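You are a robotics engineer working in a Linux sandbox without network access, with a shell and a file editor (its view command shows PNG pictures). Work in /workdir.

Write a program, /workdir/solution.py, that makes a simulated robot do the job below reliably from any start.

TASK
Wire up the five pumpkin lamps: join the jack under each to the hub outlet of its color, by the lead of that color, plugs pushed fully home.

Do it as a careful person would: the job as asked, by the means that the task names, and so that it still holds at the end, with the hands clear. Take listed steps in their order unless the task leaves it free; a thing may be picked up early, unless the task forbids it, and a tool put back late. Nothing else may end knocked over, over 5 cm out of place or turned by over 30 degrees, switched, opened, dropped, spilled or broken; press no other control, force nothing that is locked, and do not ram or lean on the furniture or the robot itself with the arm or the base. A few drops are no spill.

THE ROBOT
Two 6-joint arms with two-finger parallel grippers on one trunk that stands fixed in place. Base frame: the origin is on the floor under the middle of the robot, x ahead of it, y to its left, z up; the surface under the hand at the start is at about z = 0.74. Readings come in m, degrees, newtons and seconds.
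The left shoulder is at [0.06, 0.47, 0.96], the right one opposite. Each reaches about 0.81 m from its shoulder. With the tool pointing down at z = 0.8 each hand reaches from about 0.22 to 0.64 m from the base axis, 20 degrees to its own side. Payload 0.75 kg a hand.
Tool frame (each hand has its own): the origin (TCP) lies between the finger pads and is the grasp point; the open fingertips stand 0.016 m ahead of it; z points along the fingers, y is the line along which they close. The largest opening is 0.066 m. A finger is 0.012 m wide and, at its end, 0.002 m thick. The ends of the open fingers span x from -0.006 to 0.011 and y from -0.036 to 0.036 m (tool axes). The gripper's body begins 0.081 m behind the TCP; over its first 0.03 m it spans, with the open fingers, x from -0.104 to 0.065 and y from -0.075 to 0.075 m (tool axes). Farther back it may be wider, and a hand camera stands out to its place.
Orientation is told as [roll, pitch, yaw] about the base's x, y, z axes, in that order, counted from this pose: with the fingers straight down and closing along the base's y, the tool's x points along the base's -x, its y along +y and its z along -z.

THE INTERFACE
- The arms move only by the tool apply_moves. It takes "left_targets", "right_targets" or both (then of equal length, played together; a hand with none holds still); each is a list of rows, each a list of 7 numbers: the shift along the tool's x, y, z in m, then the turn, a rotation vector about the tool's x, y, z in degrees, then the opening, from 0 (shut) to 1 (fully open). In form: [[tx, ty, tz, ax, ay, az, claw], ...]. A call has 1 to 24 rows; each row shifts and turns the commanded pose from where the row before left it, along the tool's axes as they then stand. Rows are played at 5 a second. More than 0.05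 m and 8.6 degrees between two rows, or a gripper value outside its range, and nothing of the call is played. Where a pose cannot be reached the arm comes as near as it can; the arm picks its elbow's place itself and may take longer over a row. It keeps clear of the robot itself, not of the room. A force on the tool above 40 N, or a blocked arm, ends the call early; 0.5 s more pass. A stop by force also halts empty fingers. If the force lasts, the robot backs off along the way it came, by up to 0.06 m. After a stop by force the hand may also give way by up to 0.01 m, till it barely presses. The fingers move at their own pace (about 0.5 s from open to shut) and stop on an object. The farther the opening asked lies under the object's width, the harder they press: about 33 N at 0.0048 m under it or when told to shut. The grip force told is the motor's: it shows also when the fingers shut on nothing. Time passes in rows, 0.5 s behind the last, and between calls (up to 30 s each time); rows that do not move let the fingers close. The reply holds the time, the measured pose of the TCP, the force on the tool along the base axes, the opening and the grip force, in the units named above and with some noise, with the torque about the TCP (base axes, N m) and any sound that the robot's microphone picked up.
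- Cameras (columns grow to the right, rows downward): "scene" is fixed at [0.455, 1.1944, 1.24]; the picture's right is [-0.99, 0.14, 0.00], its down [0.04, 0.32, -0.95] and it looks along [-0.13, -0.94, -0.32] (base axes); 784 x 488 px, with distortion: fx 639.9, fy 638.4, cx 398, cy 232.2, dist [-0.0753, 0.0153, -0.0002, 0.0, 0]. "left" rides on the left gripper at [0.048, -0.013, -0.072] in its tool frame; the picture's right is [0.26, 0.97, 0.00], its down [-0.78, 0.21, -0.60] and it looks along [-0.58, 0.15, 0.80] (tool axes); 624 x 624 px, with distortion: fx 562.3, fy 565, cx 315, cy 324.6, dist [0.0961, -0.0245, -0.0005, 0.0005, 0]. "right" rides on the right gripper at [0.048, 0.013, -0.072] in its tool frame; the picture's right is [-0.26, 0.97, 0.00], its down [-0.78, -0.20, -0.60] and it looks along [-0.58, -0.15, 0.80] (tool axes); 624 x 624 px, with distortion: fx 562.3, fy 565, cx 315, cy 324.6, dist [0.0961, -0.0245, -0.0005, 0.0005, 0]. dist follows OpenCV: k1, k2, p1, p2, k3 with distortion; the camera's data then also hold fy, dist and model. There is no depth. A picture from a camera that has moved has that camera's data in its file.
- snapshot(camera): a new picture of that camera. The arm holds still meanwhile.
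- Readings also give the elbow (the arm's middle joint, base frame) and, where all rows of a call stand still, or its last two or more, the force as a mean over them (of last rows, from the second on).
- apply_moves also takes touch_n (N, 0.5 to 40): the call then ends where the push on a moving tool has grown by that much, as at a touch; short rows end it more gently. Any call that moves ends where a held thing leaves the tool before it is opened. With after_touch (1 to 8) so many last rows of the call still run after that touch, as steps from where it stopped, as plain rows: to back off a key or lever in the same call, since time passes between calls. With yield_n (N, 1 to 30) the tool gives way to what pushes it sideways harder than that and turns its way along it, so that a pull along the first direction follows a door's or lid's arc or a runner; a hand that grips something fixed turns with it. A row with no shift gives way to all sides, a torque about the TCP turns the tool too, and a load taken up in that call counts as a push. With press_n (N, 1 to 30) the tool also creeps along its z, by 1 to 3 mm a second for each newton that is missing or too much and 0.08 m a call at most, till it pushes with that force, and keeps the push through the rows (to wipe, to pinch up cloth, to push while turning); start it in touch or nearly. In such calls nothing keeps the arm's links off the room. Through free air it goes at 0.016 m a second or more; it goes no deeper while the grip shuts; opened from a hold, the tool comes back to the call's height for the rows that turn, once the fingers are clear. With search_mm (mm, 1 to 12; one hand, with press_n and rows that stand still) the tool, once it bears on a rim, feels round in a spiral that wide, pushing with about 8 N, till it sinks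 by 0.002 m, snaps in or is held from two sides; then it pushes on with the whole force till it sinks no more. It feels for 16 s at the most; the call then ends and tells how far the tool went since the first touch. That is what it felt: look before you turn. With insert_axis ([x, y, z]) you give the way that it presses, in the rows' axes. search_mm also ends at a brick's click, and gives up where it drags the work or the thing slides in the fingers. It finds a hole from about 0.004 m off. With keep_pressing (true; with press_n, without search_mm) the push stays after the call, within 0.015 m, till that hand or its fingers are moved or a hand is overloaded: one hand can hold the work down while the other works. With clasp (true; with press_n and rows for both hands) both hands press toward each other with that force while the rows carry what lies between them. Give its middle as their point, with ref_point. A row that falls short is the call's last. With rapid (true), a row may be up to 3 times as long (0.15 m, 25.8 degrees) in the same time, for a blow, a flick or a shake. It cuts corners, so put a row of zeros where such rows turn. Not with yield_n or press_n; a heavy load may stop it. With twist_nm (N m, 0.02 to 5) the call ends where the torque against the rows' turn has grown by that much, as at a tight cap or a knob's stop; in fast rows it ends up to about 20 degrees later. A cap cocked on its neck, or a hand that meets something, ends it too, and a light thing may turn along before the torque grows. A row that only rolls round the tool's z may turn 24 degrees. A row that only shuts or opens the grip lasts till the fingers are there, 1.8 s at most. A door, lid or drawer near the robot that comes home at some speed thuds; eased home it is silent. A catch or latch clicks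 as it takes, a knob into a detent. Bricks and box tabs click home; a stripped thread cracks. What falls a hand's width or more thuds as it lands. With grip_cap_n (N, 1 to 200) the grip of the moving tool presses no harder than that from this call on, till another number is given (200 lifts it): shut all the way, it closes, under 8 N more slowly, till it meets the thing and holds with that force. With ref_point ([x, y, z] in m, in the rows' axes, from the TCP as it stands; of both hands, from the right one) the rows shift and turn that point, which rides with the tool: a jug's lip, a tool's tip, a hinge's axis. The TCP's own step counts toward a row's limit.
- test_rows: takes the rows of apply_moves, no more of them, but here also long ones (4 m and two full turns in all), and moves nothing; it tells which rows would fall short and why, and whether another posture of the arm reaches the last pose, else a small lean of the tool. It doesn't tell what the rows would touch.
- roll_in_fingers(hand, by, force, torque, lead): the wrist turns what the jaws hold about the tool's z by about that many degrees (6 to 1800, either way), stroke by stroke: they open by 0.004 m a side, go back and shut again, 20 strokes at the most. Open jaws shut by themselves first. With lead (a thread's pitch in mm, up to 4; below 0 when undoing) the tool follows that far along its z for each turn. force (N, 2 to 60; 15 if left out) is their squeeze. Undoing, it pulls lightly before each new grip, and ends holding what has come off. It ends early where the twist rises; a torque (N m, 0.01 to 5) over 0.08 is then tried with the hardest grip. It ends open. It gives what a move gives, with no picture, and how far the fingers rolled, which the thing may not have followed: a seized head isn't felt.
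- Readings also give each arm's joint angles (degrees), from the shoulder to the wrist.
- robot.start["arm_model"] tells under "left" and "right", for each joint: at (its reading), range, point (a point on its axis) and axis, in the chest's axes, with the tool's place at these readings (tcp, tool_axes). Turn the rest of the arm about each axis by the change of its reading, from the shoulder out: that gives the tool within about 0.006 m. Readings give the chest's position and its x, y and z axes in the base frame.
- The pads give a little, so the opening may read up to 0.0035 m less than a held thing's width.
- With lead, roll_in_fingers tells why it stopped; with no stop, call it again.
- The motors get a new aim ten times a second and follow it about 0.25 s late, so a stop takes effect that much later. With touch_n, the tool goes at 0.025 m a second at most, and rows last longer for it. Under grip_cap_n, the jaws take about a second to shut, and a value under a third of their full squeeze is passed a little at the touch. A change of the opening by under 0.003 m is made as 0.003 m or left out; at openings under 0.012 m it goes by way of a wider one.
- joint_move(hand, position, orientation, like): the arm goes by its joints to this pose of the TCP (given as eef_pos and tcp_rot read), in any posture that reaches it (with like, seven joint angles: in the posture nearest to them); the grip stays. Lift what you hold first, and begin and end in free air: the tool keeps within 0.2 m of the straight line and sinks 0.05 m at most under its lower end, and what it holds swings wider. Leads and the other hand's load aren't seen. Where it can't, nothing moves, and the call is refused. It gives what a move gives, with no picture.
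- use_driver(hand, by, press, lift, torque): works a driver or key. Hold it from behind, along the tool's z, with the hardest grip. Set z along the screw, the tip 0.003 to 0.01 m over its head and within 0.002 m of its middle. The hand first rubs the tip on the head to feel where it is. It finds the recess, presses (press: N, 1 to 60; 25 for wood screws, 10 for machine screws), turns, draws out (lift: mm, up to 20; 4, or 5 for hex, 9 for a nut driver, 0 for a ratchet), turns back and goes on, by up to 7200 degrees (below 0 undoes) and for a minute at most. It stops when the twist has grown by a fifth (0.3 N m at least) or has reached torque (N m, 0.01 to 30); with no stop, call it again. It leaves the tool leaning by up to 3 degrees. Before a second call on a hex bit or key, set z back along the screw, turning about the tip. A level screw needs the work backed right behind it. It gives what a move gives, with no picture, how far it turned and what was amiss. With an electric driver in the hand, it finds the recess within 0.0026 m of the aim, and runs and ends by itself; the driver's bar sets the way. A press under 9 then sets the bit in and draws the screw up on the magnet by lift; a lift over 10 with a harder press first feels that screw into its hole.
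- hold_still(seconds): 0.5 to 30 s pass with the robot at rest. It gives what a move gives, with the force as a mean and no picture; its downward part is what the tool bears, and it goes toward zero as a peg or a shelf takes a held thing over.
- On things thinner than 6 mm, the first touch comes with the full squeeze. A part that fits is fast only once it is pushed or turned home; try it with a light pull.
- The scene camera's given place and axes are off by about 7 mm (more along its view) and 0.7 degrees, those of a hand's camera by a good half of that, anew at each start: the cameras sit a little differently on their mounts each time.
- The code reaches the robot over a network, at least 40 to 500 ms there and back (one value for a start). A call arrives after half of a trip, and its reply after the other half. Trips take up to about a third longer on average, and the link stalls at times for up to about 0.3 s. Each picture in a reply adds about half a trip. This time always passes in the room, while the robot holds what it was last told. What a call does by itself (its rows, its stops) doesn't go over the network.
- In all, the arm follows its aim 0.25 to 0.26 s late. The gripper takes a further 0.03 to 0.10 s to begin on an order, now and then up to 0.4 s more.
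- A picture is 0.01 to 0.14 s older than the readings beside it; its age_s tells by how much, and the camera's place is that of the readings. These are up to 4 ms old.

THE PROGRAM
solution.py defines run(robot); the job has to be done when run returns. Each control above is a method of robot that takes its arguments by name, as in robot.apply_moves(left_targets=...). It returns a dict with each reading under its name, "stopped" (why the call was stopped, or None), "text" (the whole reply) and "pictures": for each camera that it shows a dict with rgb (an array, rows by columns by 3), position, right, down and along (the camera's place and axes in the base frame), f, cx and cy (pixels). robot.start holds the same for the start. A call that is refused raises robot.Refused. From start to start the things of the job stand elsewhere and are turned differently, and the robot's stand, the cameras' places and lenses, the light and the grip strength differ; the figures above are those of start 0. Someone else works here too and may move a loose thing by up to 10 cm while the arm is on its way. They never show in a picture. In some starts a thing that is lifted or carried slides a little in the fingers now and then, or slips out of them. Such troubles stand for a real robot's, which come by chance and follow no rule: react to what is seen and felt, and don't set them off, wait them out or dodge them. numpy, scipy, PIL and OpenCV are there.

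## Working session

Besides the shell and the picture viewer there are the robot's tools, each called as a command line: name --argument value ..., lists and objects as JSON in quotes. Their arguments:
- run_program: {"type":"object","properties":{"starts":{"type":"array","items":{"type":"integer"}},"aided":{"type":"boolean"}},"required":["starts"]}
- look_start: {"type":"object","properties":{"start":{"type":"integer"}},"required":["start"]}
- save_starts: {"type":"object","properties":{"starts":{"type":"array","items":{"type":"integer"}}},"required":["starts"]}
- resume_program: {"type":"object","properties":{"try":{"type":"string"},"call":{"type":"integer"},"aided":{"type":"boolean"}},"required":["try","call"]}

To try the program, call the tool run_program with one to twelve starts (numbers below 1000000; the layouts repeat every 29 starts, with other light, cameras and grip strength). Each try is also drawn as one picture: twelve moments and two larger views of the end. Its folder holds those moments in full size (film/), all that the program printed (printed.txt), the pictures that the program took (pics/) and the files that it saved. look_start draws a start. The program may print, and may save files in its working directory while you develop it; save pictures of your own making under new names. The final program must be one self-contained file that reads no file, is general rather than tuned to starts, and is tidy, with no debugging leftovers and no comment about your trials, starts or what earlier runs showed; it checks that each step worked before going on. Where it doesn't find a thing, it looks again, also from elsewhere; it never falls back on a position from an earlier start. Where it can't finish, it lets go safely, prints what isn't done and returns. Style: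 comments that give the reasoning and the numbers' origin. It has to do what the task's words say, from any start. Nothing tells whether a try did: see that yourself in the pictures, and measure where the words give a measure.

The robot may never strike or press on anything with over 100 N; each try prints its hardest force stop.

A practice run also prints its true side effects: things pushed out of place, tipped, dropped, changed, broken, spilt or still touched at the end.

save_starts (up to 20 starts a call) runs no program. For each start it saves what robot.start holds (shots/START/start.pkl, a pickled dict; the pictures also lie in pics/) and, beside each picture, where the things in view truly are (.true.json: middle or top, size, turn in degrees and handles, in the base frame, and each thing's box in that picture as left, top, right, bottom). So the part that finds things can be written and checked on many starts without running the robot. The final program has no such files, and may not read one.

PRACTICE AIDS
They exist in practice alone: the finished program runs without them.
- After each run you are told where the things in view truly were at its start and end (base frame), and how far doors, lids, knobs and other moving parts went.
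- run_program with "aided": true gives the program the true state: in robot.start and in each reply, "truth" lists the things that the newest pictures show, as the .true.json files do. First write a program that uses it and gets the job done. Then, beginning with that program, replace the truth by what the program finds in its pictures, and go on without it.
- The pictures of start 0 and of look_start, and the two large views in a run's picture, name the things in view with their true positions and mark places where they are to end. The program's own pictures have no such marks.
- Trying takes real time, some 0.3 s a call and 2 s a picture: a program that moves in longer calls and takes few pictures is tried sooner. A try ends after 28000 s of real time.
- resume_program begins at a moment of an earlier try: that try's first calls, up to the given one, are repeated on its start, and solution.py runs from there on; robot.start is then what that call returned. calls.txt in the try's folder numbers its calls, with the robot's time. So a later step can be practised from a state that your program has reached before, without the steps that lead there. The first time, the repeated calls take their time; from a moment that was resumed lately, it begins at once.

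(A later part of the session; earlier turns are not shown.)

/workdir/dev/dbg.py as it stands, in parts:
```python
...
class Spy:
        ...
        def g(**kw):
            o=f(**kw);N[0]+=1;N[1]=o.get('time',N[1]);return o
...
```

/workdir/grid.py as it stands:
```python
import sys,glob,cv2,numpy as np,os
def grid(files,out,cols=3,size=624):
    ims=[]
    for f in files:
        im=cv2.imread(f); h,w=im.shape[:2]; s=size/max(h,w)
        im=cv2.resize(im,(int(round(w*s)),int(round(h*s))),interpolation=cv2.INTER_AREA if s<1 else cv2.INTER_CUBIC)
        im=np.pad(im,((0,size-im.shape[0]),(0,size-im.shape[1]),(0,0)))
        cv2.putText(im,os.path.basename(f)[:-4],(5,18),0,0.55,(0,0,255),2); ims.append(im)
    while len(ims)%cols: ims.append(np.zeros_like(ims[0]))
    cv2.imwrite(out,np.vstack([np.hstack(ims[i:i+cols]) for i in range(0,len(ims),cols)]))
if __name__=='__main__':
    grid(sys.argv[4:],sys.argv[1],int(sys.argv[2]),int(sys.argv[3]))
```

```bash
cd /workdir; grep -v "push\|view" runs/019_start1/printed.txt | cut -c1-200 | head -150
```

```text
[43] calibrated left 2 [5, 6, 8, 7, 8, 4, 3, 6, 3, 4, 2] [ 0.5  0.  -0. ] [ 0.  -0.1 -0.1  3.3 -0.8 -0.5] [-0.   0.  -0.8  0.5  2.3  1.7] rms 0.43520862812762034
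[85] calibrated right 2 [6, 6, 8, 7, 7, 4, 4, 5, 1, 4, 1] [ 0.5  0.  -0. ] [-0.6 -0.4  0.2  0.6  0.  -3.2] [-0.5 -0.9 -2.3  5.3 -7.9 -0.5] rms 0.33146235255126694
[85] ['white', 'yellow', 'purple', 'orange', 'green', 'yellow', 'purple', 'white', 'green', 'orange']
[104] mark t=128 []
[104] == slot 4 green outlet (g(441.4,202.4,746.0,-108|1.00), 'left', array([-0.8,  0. ,  0.6]), 'lean 8', True)
[108]   seen 0.06 [g(442.2,202.2,746.2,-110|0.57)] was g(441.4,202.4,746.0,-108|1.00)
[108]   fine g(442.3,203.5,747.4,-109|0.60)
[111]   seen 0.022 [g(442.3,202.5,746.5,-109|0.92)] was g(442.3,203.5,747.4,-109|0.60)
[111]   fine g(442.4,203.1,746.9,-109|0.90)
[114]   down [ 0.   0.4 -1.1] [-2.   1.1  3.1]
[115]   width 0.011
[118]   held [-0.5 -0.2  0.2] [0.  0.6 0.3] bite 5.3 score 0.76 w 0.0110
[122]   held [-0.6 -0.1 -0. ] [-0.  -0.2  0.3] bite 4.9 score 0.45 w 0.0110
[122]   rings [-0.3  0.1 -0.2] [ 0  0  0 33 42  0  0  0 64  0] lean 0 [ 52.   34.7 103.7 -63.1  31.8 101.2]
[123]    line [-7.6 -1.1  0.4]
[124]    line [-6.4  0.2 -0. ]
[141]   !! ['heard: snap']
[141]    end [ 7.3 -0.3 -0.2] True [-13.4   6.1   0.1]
The green outlet is plugged.
[146] mark t=179 [4]
[162] == slot 0 white outlet (w(470.0,-148.3,745.9,79|0.90), 'right', array([-0.8,  0. ,  0.6]), 'lean 0', True)
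[166]   seen 0.06 [w(470.7,-148.0,746.0,81|0.73)] was w(470.0,-148.3,745.9,79|0.90)
[166]   fine w(470.7,-147.9,745.9,81|0.73)
[169]   seen 0.022 [w(471.1,-146.0,744.5,79|0.65)] was w(470.7,-147.9,745.9,81|0.73)
[169]   fine w(471.3,-144.7,743.7,79|0.64)
[175]   down [1.2 0.4 1.3] [-1.  -3.2 12.6]
[176]   width 0.011
solution.py:23: RuntimeWarning: invalid value encountered in divide
  return v / np.linalg.norm(v, axis=-1, keepdims=True)
[179]   held [ 1.2  0.2 -1.7] [-0.1  8.3 -0.9] bite 5.6 score 0.36 w 0.0110
Setback: the plug didn't go into the white outlet.
[179]   spot w(412.7,-20.0,746.0,100|1.00) -0.2021875467266036
[183]   down [0.2 1.  0.5] [-1.2 -1.2  1.3]
[185] mark t=236 [4]
[189] == slot 0 white outlet (w(415.8,-23.8,746.0,95|0.96), 'right', array([-0.8,  0. ,  0.6]), 'lean 0', True)
[193]   seen 0.06 [] was w(415.8,-23.8,746.0,95|0.96)
Setback: the white plug is no longer where it was.
[193] mark t=252 [4]
[204] == slot 8 green jack (g(484.2,191.1,746.1,-105|0.82), 'left', array([-1. ,  0. ,  0.3]), 'lean 22', np.False_)
[208]   seen 0.06 [g(483.6,187.2,746.1,-106|1.00)] was g(484.2,191.1,746.1,-105|0.82)
[208]   fine g(483.6,187.3,746.3,-106|1.00)
[211]   seen 0.022 [g(483.9,187.1,746.3,-106|0.98)] was g(483.6,187.3,746.3,-106|1.00)
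[211]   fine g(483.8,187.2,746.5,-106|0.98)
[213]   down [ 0.4  1.1 -1. ] [0.1 1.1 7.5]
[214]   down [-1.2  1.1 -0.6] [1.5 0.8 1.6]
[215]   width 0.011
[216]   spot g(392.7,80.0,746.0,-120|1.00) 0.11857318776669362
[220]   down [ 0.7 -0.7  0.3] [-2.7  2.7  2.6]
[222] mark t=300 [4]
[226] == slot 0 white outlet (w(416.0,-23.5,746.0,95|0.94), 'right', array([-0.8,  0. ,  0.6]), 'lean 0', True)
[230]   seen 0.06 [w(416.6,-23.9,746.1,97|0.53)] was w(416.0,-23.5,746.0,95|0.94)
[230]   fine w(416.6,-24.3,746.4,97|0.53)
[233]   seen 0.022 [] was w(416.6,-24.3,746.4,97|0.53)
Setback: the white plug is no longer where it was.
[234] mark t=322 [4]
[238] == slot 2 purple outlet (p(391.0,-118.5,746.0,-79|1.00), 'left', array([-0.8,  0. ,  0.6]), 'lean 0', True)
[242]   seen 0.06 [p(390.8,-118.8,746.1,-80|0.63)] was p(391.0,-118.5,746.0,-79|1.00)
[242]   fine p(390.7,-118.3,746.6,-79|0.63)
[245]   seen 0.022 [p(390.5,-118.1,746.1,-79|0.94)] was p(390.7,-118.3,746.6,-79|0.63)
[245]   fine p(390.5,-118.1,746.1,-79|0.94)
[247]   down [ 0.   1.1 -1.1] [-6.2  8.9  4.1]
[248]   width 0.011
[251]   held [-1.5 -0.3  3. ] [0.  1.2 0.5] bite 8.3 score 0.73 w 0.0110
[255]   held [-1.7 -0.1  2.8] [0.  0.8 0.7] bite 8.0 score 0.38 w 0.0110
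[255]   rings [-0.4  0.2 -0.4] [ 0 58 12  9  8  0  0 82  0  0] lean 0 [ 59.4  44.9  82.1 -51.8  42.5  92.8]
[256]    line [-4.6  0.2  0.2]
[282]    end [ 1.1 -0.5 -0.4] False [-12.   -1.   -3.4]
[286]   held [-0.9  0.   3. ] [-0.  -1.6  0.9] bite 7.5 score 0.57 w 0.0110
[286]   rings [-0.7  0.  -0.6] [ 0 23 29  0  6  0  0 79  0  0] lean 0 [ 58.8  46.3  81.  -51.3  43.2  91. ]
[287]    line [-5.1 -0.7  3.9]
[288]    line [-7.1  0.8 -0.3]
[307]   !! ['heard: snap']
[307]    end [ 7.1 -0.5  0.5] True [-13.8   7.8  -1.4]
The purple outlet is plugged.
[312] mark t=409 [2, 4]
[315] == slot 8 green jack (g(392.8,75.5,746.0,-106|1.00), 'left', array([-0.8,  0. ,  0.6]), 'lean 8', True)
[319]   seen 0.06 [g(393.2,74.9,746.0,-110|0.57)] was g(392.8,75.5,746.0,-106|1.00)
[319]   fine g(393.3,75.4,746.5,-109|0.57)
[322]   seen 0.022 [g(393.5,74.5,745.4,-108|0.76)] was g(393.3,75.4,746.5,-109|0.57)
[322]   fine g(393.7,75.9,746.1,-107|0.94)
[325]   down [-0.  -0.3  0.5] [-1.5  1.1  2.4]
[326]   width 0.0107
[329]   held [-1.  -0.  -1.2] [0.  5.7 0.3] bite 5.2 score 0.83 w 0.0107
[333]   held [-2.3  0.2 -1.8] [0.1 8.4 0.8] bite 5.1 score 0.54 w 0.0107
[333]   rings [ 0.8  0.2 -0.4] [ 0  0  0  0  0  0  0  0 42  0] lean 0 [ 44.7  29.5 102.5 -64.4  31.4  92.9]
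[334]    line [-5.1 -1.3 -0.5]
[335]    line [-7.2  0.   1.4]
[336]    line [-6.8  0.6 -0.5]
[351]   !! ['heard: snap']
[351]    end [7.1 0.3 0.2] True [-12.9   5.6   1.6]
The green jack is plugged.
[356] mark t=466 [2, 4, 8]
[359] == slot 1 yellow outlet (y(376.7,408.2,746.0,85|0.90), 'left', array([-0.8,  0. ,  0.6]), 'lean 0', True)
[362]   seen 0.06 [y(377.2,407.7,746.1,83|0.60)] was y(376.7,408.2,746.0,85|0.90)
[362]   fine y(377.2,406.5,747.3,84|0.60)
[365]   seen 0.022 [y(377.2,406.8,746.6,84|0.94)] was y(377.2,406.5,747.3,84|0.60)
[365]   fine y(377.2,405.6,747.2,84|0.96)
[367]   down [-0.2 -0.9 -1.1] [-2.4  0.1  1.7]
[368]   width 0.0107
[371]   held [-0.4 -0.4  1.8] [0.  1.4 0.4] bite 7.2 score 0.69 w 0.0107
[375]   held [ 0.1 -0.2  1.5] [0.  1.6 0.7] bite 6.9 score 0.66 w 0.0110
[375]   rings [-0.8 -0.1 -0.5] [15 53  0  0  0  0  0 51  0  0] lean -7 [ 60.8  50.5  74.  -48.9  40.4  93.6]
[376]    line [-7.6  1.9 -9.3]
[377]    line [-6.5 -0.3 -1.1]
[398]   !! ['heard: snap']
[398]    end [ 6.8 -0.8  0.2] True [-17.    8.    4.7]
The yellow outlet is plugged.
[403] mark t=520 [1, 2, 4, 8]
[407] == slot 0 white outlet (w(416.3,-23.5,746.0,95|0.94), 'right', array([-0.8,  0. ,  0.6]), 'lean 0', True)
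[411]   seen 0.06 [w(416.5,-23.7,746.1,98|0.57)] was w(416.3,-23.5,746.0,95|0.94)
[411]   fine w(416.5,-24.1,746.5,98|0.57)
[414]   seen 0.022 [] was w(416.5,-24.1,746.5,98|0.57)
Setback: the white plug is no longer where it was.
[415] mark t=541 [1, 2, 4, 8]
[419] == slot 3 orange outlet (o(317.2,-341.1,745.9,-92|1.00), 'right', array([-0.8,  0. ,  0.6]), 'lean 0', True)
[422]   seen 0.06 [o(316.7,-341.3,746.2,-92|0.90)] was o(317.2,-341.1,745.9,-92|1.00)
[422]   fine o(316.7,-340.5,747.0,-92|0.90)
[425]   seen 0.022 [o(316.5,-340.8,746.1,-92|0.84)] was o(316.7,-340.5,747.0,-92|0.90)
[425]   fine o(316.5,-340.8,746.1,-92|0.84)
[428]   down [ 0.3  0.  -0.6] [0.7 0.5 1.4]
[429]   width 0.011
[432]   held [-0.9 -0.2  1.1] [-0.   1.7 -0.8] bite 6.5 score 0.36 w 0.0110
Setback: the plug didn't go into the orange outlet.
[432]   spot o(392.7,20.0,746.0,20|1.00) 0.23904200223230232
[436]   down [-1.1 -0.9 -1.5] [ 0.3 -0.6  3.7]
[438] mark t=575 [1, 2, 4, 8]
[442] == slot 3 orange outlet (o(392.8,17.4,745.9,19|0.92), 'left', array([-0.8,  0. ,  0.6]), 'lean 0', True)
[445]   seen 0.06 [] was o(392.8,17.4,745.9,19|0.92)
Setback: the orange plug is no longer where it was.
[445] mark t=588 [1, 2, 4, 8]
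[452] == slot 3 orange outlet (o(275.0,-339.1,746.1,-92|0.85), 'right', array([-0.8,  0. ,  0.6]), 'lean -8', True)
[455]   seen 0.06 [] was o(275.0,-339.1,746.1,-92|0.85)
Setback: the orange plug is no longer where it was.
[455] mark t=605 [1, 2, 4, 8]
[462] == slot 3 orange outlet (o(392.9,17.3,745.9,18|0.96), 'left', array([-0.8,  0. ,  0.6]), 'lean 0', True)
[465]   seen 0.06 [] was o(392.9,17.3,745.9,18|0.96)
Setback: the orange plug is no longer where it was.
[465] mark t=624 [1, 2, 4, 8]
[475] == slot 5 yellow jack (y(395.0,334.0,746.0,96|1.00), 'left', array([-0.8,  0. ,  0.6]), 'lean 0', False)
[479]   seen 0.06 [y(395.2,332.7,746.1,96|0.53)] was y(395.0,334.0,746.0,96|1.00)
[479]   fine y(395.5,331.4,747.5,96|0.57)
[482]   seen 0.022 [] was y(395.5,331.4,747.5,96|0.57)
Setback: the yellow plug is no longer where it was.
[483] mark t=654 [1, 2, 4, 8]
Not done: ['white outlet', 'orange outlet', 'yellow jack', 'purple jack', 'white jack', 'orange jack']
```

```bash
cd /workdir; ls runs/019_start1/pics | grep png | tr '\n' ' '; P=runs/019_start1/pics; python3 grid.py viz/g.png 4 480 $P/{108_left,111_left,118_left,122_left,166_right,169_right,179_right,193_right,233_right,432_right,445_left,482_left}.png
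```

```text
000_left.png 000_right.png 000_scene.png 007_left.png 012_left.png 015_left.png 019_left.png 022_left.png 026_left.png 029_left.png 033_left.png 036_left.png 040_left.png 044_left.png 047_left.png 051_left.png 057_right.png 061_right.png 065_right.png 068_right.png 072_right.png 075_right.png 079_right.png 083_right.png 086_right.png 090_right.png 094_right.png 097_right.png 101_right.png 105_right.png 108_right.png 112_right.png 117_left.png 120_left.png 124_left.png 129_left.png 132_left.png 140_left.png 145_left.png 172_left.png 175_left.png 179_left.png 182_left.png 187_right.png 190_right.png 195_right.png 198_right.png 209_right.png 220_right.png 225_right.png 229_left.png 233_left.png 237_right.png 242_left.png 245_left.png 261_right.png 266_right.png 269_right.png 274_right.png 279_left.png 282_left.png 288_left.png 293_left.png 325_left.png 352_left.png 356_left.png 360_left.png 363_left.png 370_left.png 375_left.png 399_left.png 402_left.png 405_left.png 408_left.png 414_left.png 419_left.png 448_left.png 452_right.png 456_right.png 459_right.png 465_right.png 468_right.png 471_right.png 478_right.png 489_left.png 492_left.png 495_left.png 499_right.png 502_right.png 506_right.png 510_left.png 513_left.png 516_left.png 519_left.png 523_right.png 528_left.png 531_left.png [ WARN:0@0.011] global loadsave.cpp:275 findDecoder imread_('runs/019_start1/pics/108_left.png'): can't open/read file: check file path/integrity
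Traceback (most recent call last):
  File "/workdir/grid.py", line 12, in <module>
    grid(sys.argv[4:],sys.argv[1],int(sys.argv[2]),int(sys.argv[3]))
    ~~~~^^^^^^^^^^^^^^^^^^^^^^^^^^^^^^^^^^^^^^^^^^^^^^^^^^^^^^^^^^^^
  File "/workdir/grid.py", line 5, in grid
    im=cv2.imread(f); h,w=im.shape[:2]; s=size/max(h,w)
                          ^^^^^^^^
AttributeError: 'NoneType' object has no attribute 'shape'
```

View /workdir/viz/g.png

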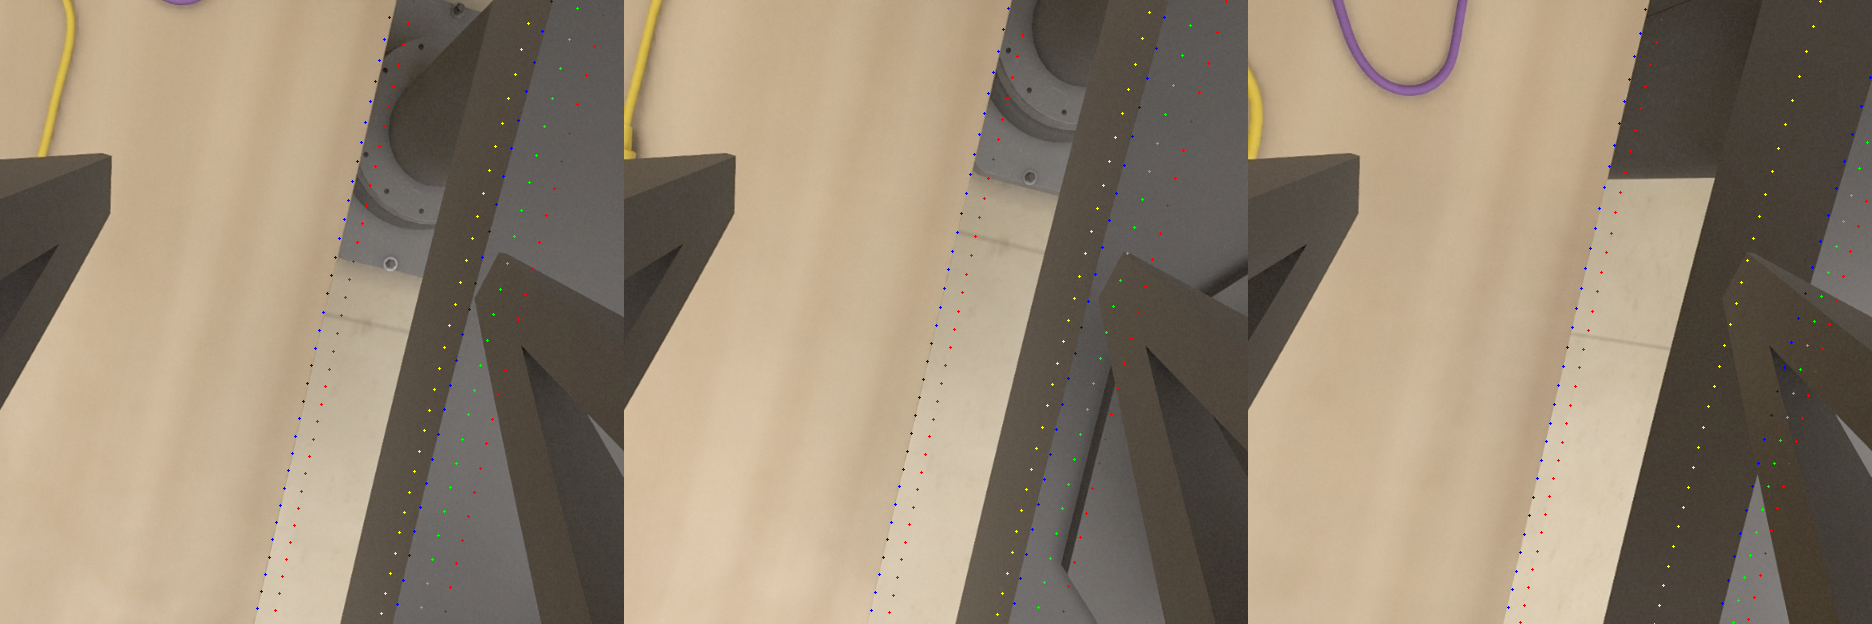

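```bash
cd /workdir; head -12 runs/019_start1/calls.txt | cut -c1-150; cat > pics.py <<'EOF'
"""pics.py RUN COLS SIZE call... : montage of the snapshots at (or just before) these calls"""
import sys,glob,re,os
from grid import grid
def table(run):
    d=glob.glob('/workdir/runs/%s*'%run)[0]
    calls=[int(re.match(r'\s*(\d+)',l).group(1)) for l in open(d+'/calls.txt') if 'snapshot' in l]
    files=[f for f in sorted(glob.glob(d+'/pics/*.png'),key=lambda f:int(os.path.basename(f).split('_')[0])) if not os.path.basename(f).startswith('000')]
    return dict(zip(calls[len(calls)-len(files):],files))
def at(run,call):
    t=table(run);return t[max(c for c in t if c<=int(call))]
if __name__=='__main__':
    grid([at(sys.argv[1],c) for c in sys.argv[4:]],'/workdir/viz/g.png',int(sys.argv[2]),int(sys.argv[3]))
EOF
python3 pics.py 019 4 480 108 111 118 122 166 169 179 193 233 432 445 482
```

```text
1 1.7 s apply_moves
2 4.1 s apply_moves
3 5.7 s apply_moves
4 6.7 s apply_moves
5 7.5 s apply_moves
6 7.6 s snapshot
7 9.6 s apply_moves
8 10.6 s apply_moves
9 11.4 s apply_moves
10 11.5 s snapshot
11 14.4 s apply_moves
12 15.2 s apply_moves
```

View /workdir/viz/g.png

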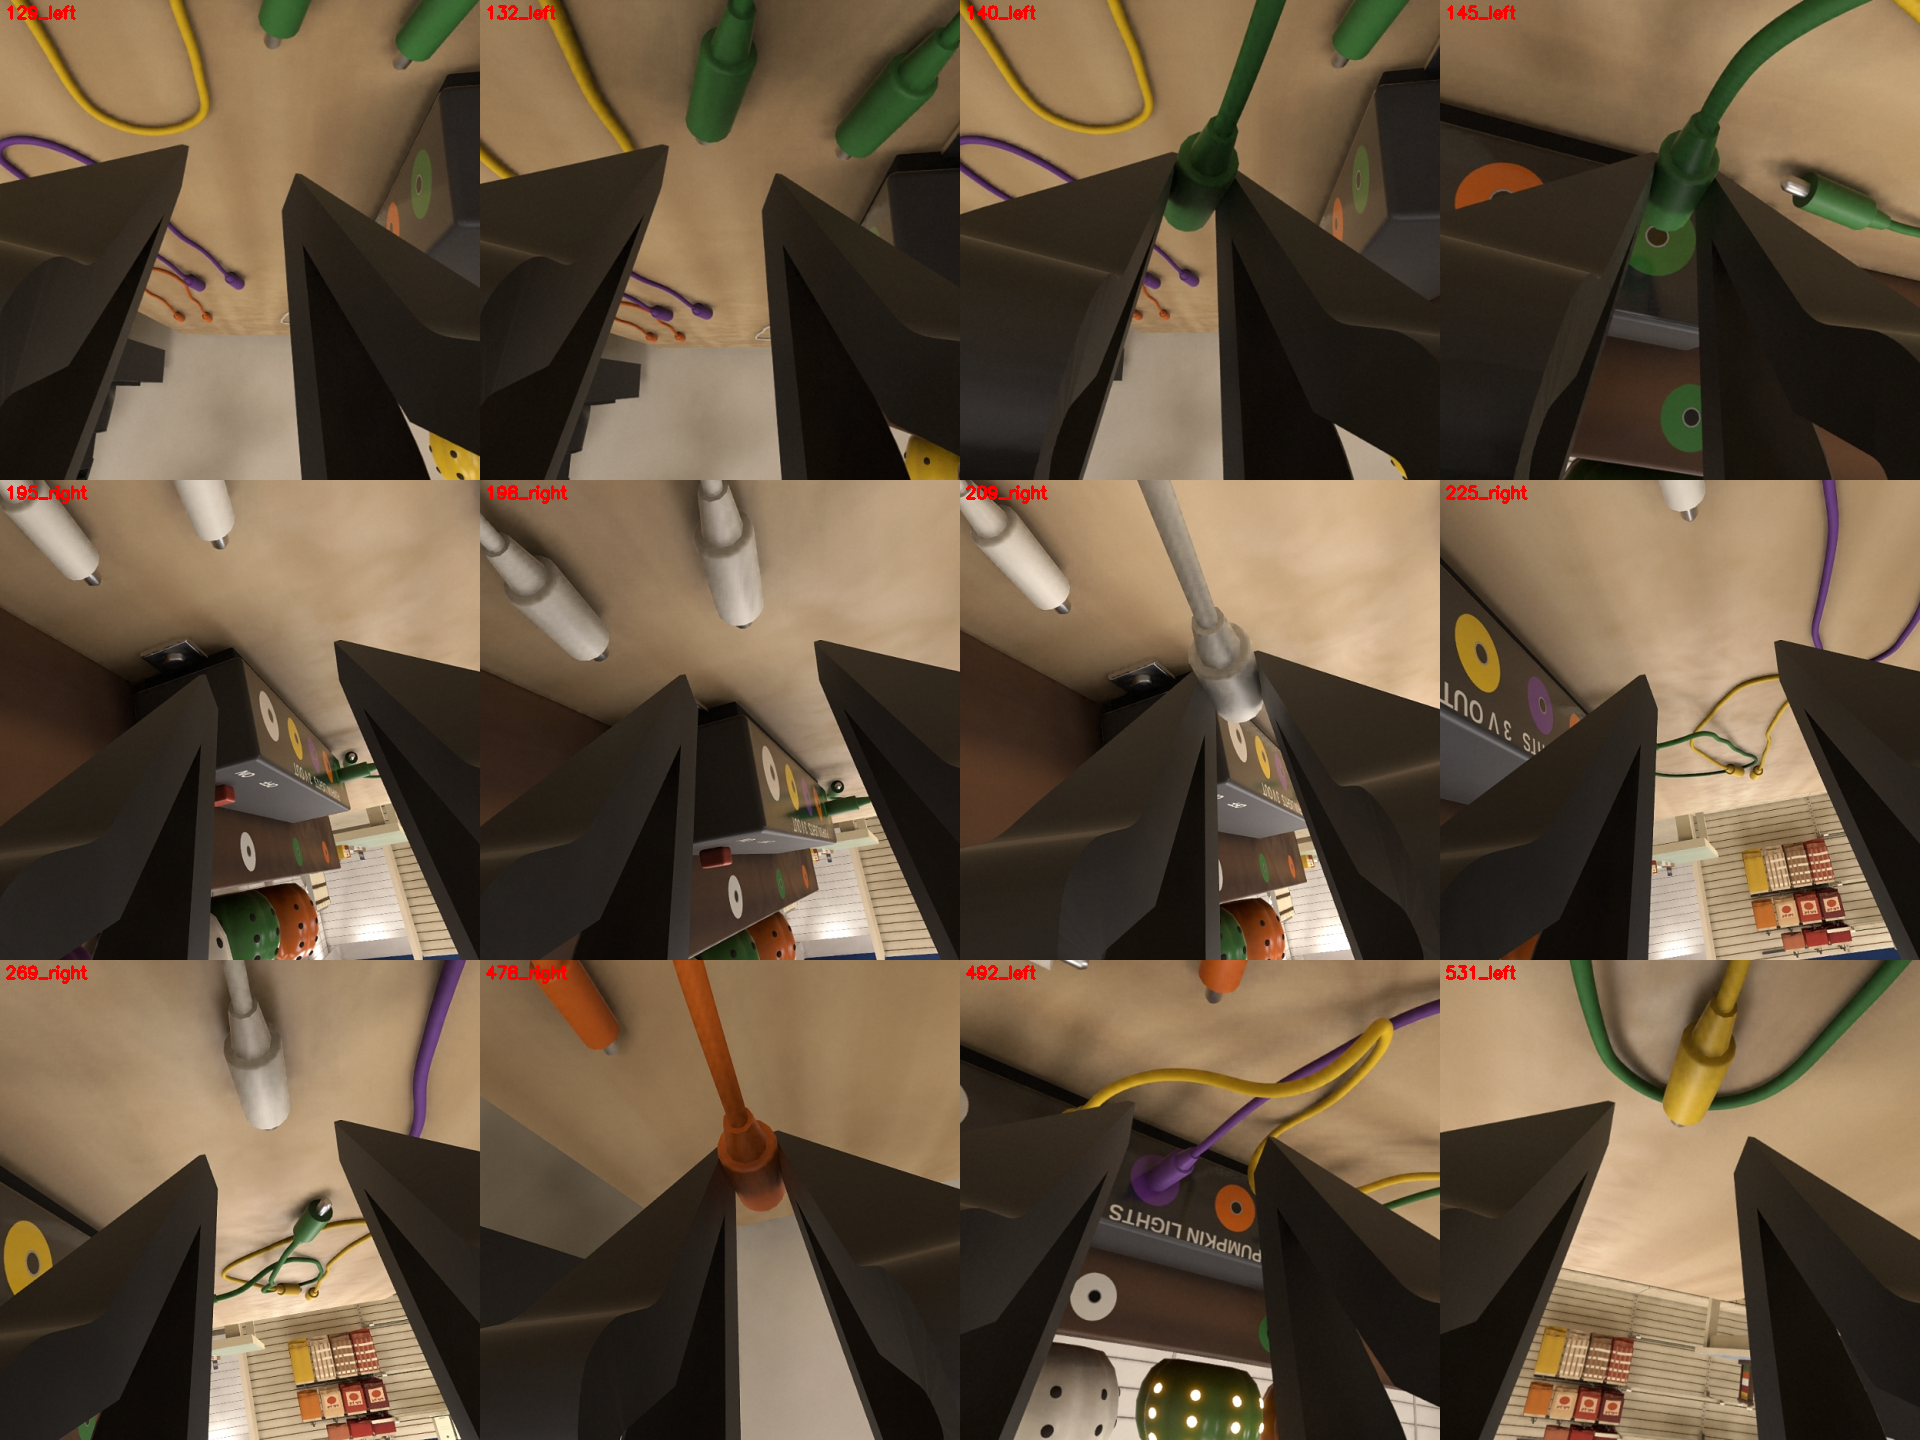

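```bash
cd /workdir; grep  "push\|end" runs/019_start1/printed.txt | awk '{$2="";print}' | cut -c1-70 | sed 's/0.011$//' | pr -3 -t -w 190
```

```text
[124]  [-6.4 0.2 -0. ] -0.0 [-4.4 2.9 1.8]		       [273]  [-0.8 -0.6 -0.6] 5.0 [-8.1 3.5 2. ]		      [340]  [-2.1 0.4 0.4] -3.1 [-5.1 3.7 1.5] 0.0107
[125]  [-5.6 -0.4 0.6] 2.4 [-3.8 3.3 1.9]		       [274]  [-0.7 -0.6 -0.7] 4.6 [-8.8 2.8 2.1]		      [341]  [-1.9 0.4 0.3] 1.2 [-6.4 5.3 2.8] 0.0107
[126]  [-4.5 0.5 0. ] 4.2 [-2.7 2.8 1.8]		       [275]  [-0.6 -0.6 -0.6] 4.1 [-8.8 1.6 -0.4]		      [342]  [-1.5 0.4 0.2] 2.6 [-5.8 4.1 1.8] 0.0107
[127]  [-2.9 1.3 -0.6] 6.4 [-4.4 4.4 1. ]		       [276]  [ 0.5 -0.5 -0.4] 3.9 [-7.6 0.6 -2.7]		      [343]  [-0.5 0.7 -0. ] 1.6 [-8.4 4.3 2.5] 0.0107
[128]  [-2.1 -0.2 -0.1] 7.2 [-3.5 3.2 1.6]		       [277]  [ 0.6 -0.4 -0.5] 5.4 [-7.3 -2.2 -2.4]		      [344]  [ 0.1 0.3 -0. ] 3.1 [-9.8 7.5 4.4] 0.0107
[129]  [-2.1 -0.1 0. ] 9.4 [-5.2 4.8 2.8]		       [278]  [ 0.7 -0.4 -0.5] 7.0 [-11.4 3.8 -2.1]		      [345]  [0.4 0.4 0. ] 4.4 [-9.9 7. 2.3] 0.0107
[130]  [-1.9 -0.2 0. ] 6.8 [-8.2 6. 3.5]		       [279]  [ 1. -0.5 -0.5] 8.7 [-10. -1.7 -3.8]		      [346]  [0.9 0.2 0. ] 4.4 [-9.9 5.8 4.3] 0.0107
[131]  [-0.3 -0.2 0. ] 3.4 [-6.1 2.9 2.2]		       [280]  [ 0.9 -0.5 -0.4] 11.9 [-12.3 0.4 -2.1]		      [347]  [1.7 0.2 0.1] 7.4 [-12.9 6.8 4.3] 0.0107
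[132]  [ 0. -0.2 -0. ] 8.9 [-7.4 6.7 2.9]		       [281]  [ 1. -0.5 -0.4] 11.0 [-12.7 2.1 -2.6]		      [348]  [2. 0.2 0. ] 11.3 [-12.7 7.2 4.2] 0.0107
[133]  [ 0.7 -0.1 -0.1] 8.2 [-11.5 7.6 5.6]		       [282]  [ 1.1 -0.5 -0.4] 12.5 [-12. -1. -3.4]		      [349]  [ 2.8 0.3 -0.1] 12.5 [-16. 7.2 5.3] 0.0107
[134]  [ 0.8 -0.2 -0.1] 10.2 [-11.5 7.5 5.2]		       [282]  [ 1.1 -0.5 -0.4] False [-12. -1. -3.4]		      [350]  [ 3.6 0.1 -0.1] 15.5 [-19.9 8.9 5.4] 0.0107
[135]  [ 1.6 -0.2 0. ] 10.5 [-9.5 5.3 3.4]		       [288]  [-7.1 0.8 -0.3] -0.0 [-5. 5. 1.7]			      [351]  [7.1 0.3 0.2] True [-12.9 5.6 1.6]
[136]  [ 2. -0.3 0. ] 14.0 [-11.7 7.1 2.6]		       [289]  [-5.2 0.7 -0.9] 0.9 [-4.5 6.2 1.8]		      [377]  [-6.5 -0.3 -1.1] -0.0 [-4.8 6.7 2.7]
[137]  [ 2.4 -0.1 -0. ] 13.0 [-14.8 7.7 3.8]		       [290]  [-4.3 -0.5 -0. ] 0.1 [-4.3 5.5 1.6]		      [378]  [-6.3 -0.6 -0.6] -0.7 [-4.9 6.2 2.3]
[138]  [ 3.3 -0.2 -0.2] 16.6 [-14.9 5.7 4.3]		       [291]  [-3.6 -0.1 0.2] 2.4 [-3.6 4.7 1.8]		      [379]  [-5. 0.3 -0.6] -0.1 [-3.4 6.2 1.2]
[139]  [ 3.4 -0.2 -0.3] 20.0 [-17.1 7.6 4. ]		       [292]  [-3. -0.4 -0.3] 2.9 [-4.6 4.9 1.1]		      [380]  [-3.8 -0. 0.4] 0.1 [-4.3 4.9 2.1]
[140]  [ 3.7 -0.2 -0.4] 20.4 [-18.8 10.4 4. ]		       [293]  [-2.2 -0.6 -0.3] -3.4 [-9.9 7.5 6.8]		      [381]  [-3. -0.2 1.3] 0.2 [-5.6 7. 2.2]
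[141]  [ 7.3 -0.3 -0.2] True [-13.4 6.1 0.1]		       [294]  [-2.1 -0.4 -0.2] -2.5 [-6.7 6.1 4.4]		      [382]  [-2.9 -0.2 1.1] 3.1 [-4.6 5.8 2.3]
[256]  [-4.6 0.2 0.2] -0.0 [-3.4 5.6 2. ]		       [295]  [-2.1 -0.5 -0. ] -1.7 [-9.5 9.1 4.9]		      [383]  [-2. 0.3 1.1] 9.0 [-5.8 7.3 3.6]
[257]  [-4.1 -0.7 0.6] -0.2 [-4.3 4.8 1.7]		       [296]  [-0.2 -0.2 0.1] -8.1 [-7.3 6.1 2.4]		      [384]  [-1.2 -0.1 0.8] 5.5 [-9.6 11.5 5. ]
[258]  [-3.6 -0.8 0.2] -0.3 [-8. 7.1 7. ]		       [297]  [-0.1 -0.3 0.1] -3.7 [-6.4 4.5 3.3]		      [385]  [-0.9 -0.2 0.6] 8.9 [-11.7 12.3 6.2]
[259]  [-3.4 -0.6 -0.6] -0.8 [-9.3 7.8 6.1]		       [298]  [ 0.1 -0.3 0.1] -3.6 [-9.5 8.3 2.7]		      [386]  [-0.7 -0.3 0.6] 8.4 [-12.2 11.4 7.6]
[260]  [-3.4 -0.7 -0.7] 0.6 [-7.9 5.4 5.6]		       [299]  [ 0.6 -0.3 0.1] -2.2 [-9. 4.2 2.4]		      [387]  [-0.6 -0.5 0.7] 6.7 [-14.6 14. 7.7]
[261]  [-3.4 -0.8 -0.9] -0.2 [-9.8 7.7 7.7]		       [300]  [ 0.7 -0.3 0.2] 2.2 [-10.2 5.7 3. ]		      [388]  [ 0.1 -0.3 0.4] 7.3 [-12.9 8.8 7.6]
[262]  [-3.3 -0.9 -0.8] 2.2 [-8.7 7.9 6.7]		       [301]  [ 1.9 -0.2 0.3] 7.0 [-8.3 2.3 1. ]		      [389]  [ 0.1 -0.4 0.3] 10.1 [-16.1 11.7 8.4]
[263]  [-3.4 -0.9 -0.9] 2.0 [-9.9 6.9 6.4]		       [302]  [ 2. -0.2 0.2] 11.5 [-11.8 7.4 3.9]		      [390]  [ 0.2 -0.5 0.1] 11.3 [-16.9 13.9 8.1]
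[264]  [-3.3 -0.9 -0.9] 2.7 [-10.7 8.1 6.6]		       [303]  [ 2.3 -0.4 0.2] 14.0 [-14.5 10.1 3.9]		      [391]  [ 2. -0.7 0.2] 9.3 [-14. 8.5 6.5]
[265]  [-3.3 -0.9 -0.9] 2.0 [-10.2 6.6 6.8]		       [304]  [ 3.1 -0.3 -0. ] 14.8 [-14.9 5.8 1.7]		      [392]  [ 2.2 -0.7 0.2] 13.7 [-16.9 11.6 8.2]
[266]  [-3.3 -0.9 -0.9] 2.5 [-10.6 6.4 6.6]		       [305]  [ 3.2 -0.3 -0. ] 17.3 [-15.1 9. 1.9]		      [393]  [ 2.2 -0.8 0.2] 14.5 [-15.4 8.5 7. ]
[267]  [-3.3 -0.9 -0.9] 2.1 [-10.6 4.9 5.7]		       [306]  [ 3.6 -0.4 0.1] 15.6 [-20.8 11.8 0.3]		      [394]  [ 2.4 -0.8 0.2] 14.3 [-16.2 9.5 5. ]
[268]  [-3.3 -1. -1. ] 0.9 [-10. 4.1 5.5]		       [307]  [ 7.1 -0.5 0.5] True [-13.8 7.8 -1.4]		      [395]  [ 3.1 -0.8 0.1] 13.5 [-22.7 16.3 8.3]
[269]  [-3.3 -1. -0.9] 2.3 [-8.8 2.6 3.4]		       [336]  [-6.8 0.6 -0.5] -0.0 [-4.6 3.3 1.3] 0.0107	      [396]  [ 3.2 -0.8 0.1] 13.7 [-23.7 15.2 6.9]
[270]  [-3.3 -0.9 -0.9] 3.7 [-10.1 3.9 4.2]		       [337]  [-5.4 -0.4 -0.3] -1.3 [-3.5 3.6 0.4] 0.0107	      [397]  [ 5.5 -0.7 -0. ] 9.6 [-19.5 8.6 3.7]
[271]  [-3.4 -0.9 -0.9] 3.3 [-10.1 3. 3.4]		       [338]  [-5. -0.9 -0.8] -1.6 [-3.9 2.1 1.2] 0.0107	      [398]  [ 6.8 -0.8 0.2] True [-17. 8. 4.7]
[272]  [-0.8 -0.5 -0.6] 1.4 [-7.2 -0.1 1.9]		       [339]  [-3.5 0. -0.3] -1.1 [-3.8 2.5 1.6] 0.0107
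```

```bash
cd /workdir; cat > crop2.py <<'EOF'
import sys,cv2,numpy as np
from pics import at
ims=[]
for c in sys.argv[3:]:
    f=at(sys.argv[1],c);im=cv2.imread(f);x=220 if 'left' in f else 250
    im=np.uint8(255*(im[140:340,x:x+160]/255)**0.7);im=cv2.resize(im,None,fx=2.4,fy=2.4,interpolation=cv2.INTER_CUBIC);cv2.putText(im,c,(5,18),0,.6,(0,0,255),2);ims.append(im)
n=int(sys.argv[2])
while len(ims)%n:ims.append(ims[0]*0)
cv2.imwrite('viz/g.png',np.vstack([np.hstack(ims[i:i+n]) for i in range(0,len(ims),n)]))
EOF
python3 crop2.py 019 5 118 122 179 251 255 329 333 371 375 432; python3 - <<'EOF'
import json
print([[t.get('now',t) for t in json.load(open(f'/workdir/shots/{s}/pics/000_scene.true.json'))['things'] if 'switch' in t['name']] for s in range(29)])
EOF
```

```text
[[0.012], [0.012], [0.012], [0.012], [0.012], [0.012], [0.012], [0.012], [0.012], [0.012], [0.012], [0.012], [0.012], [0.012], [0.012], [0.012], [0.012], [0.012], [0.012], [0.012], [0.012], [0.012], [0.012], [0.012], [0.012], [0.012], [0.012], [0.012], [0.012]]
```

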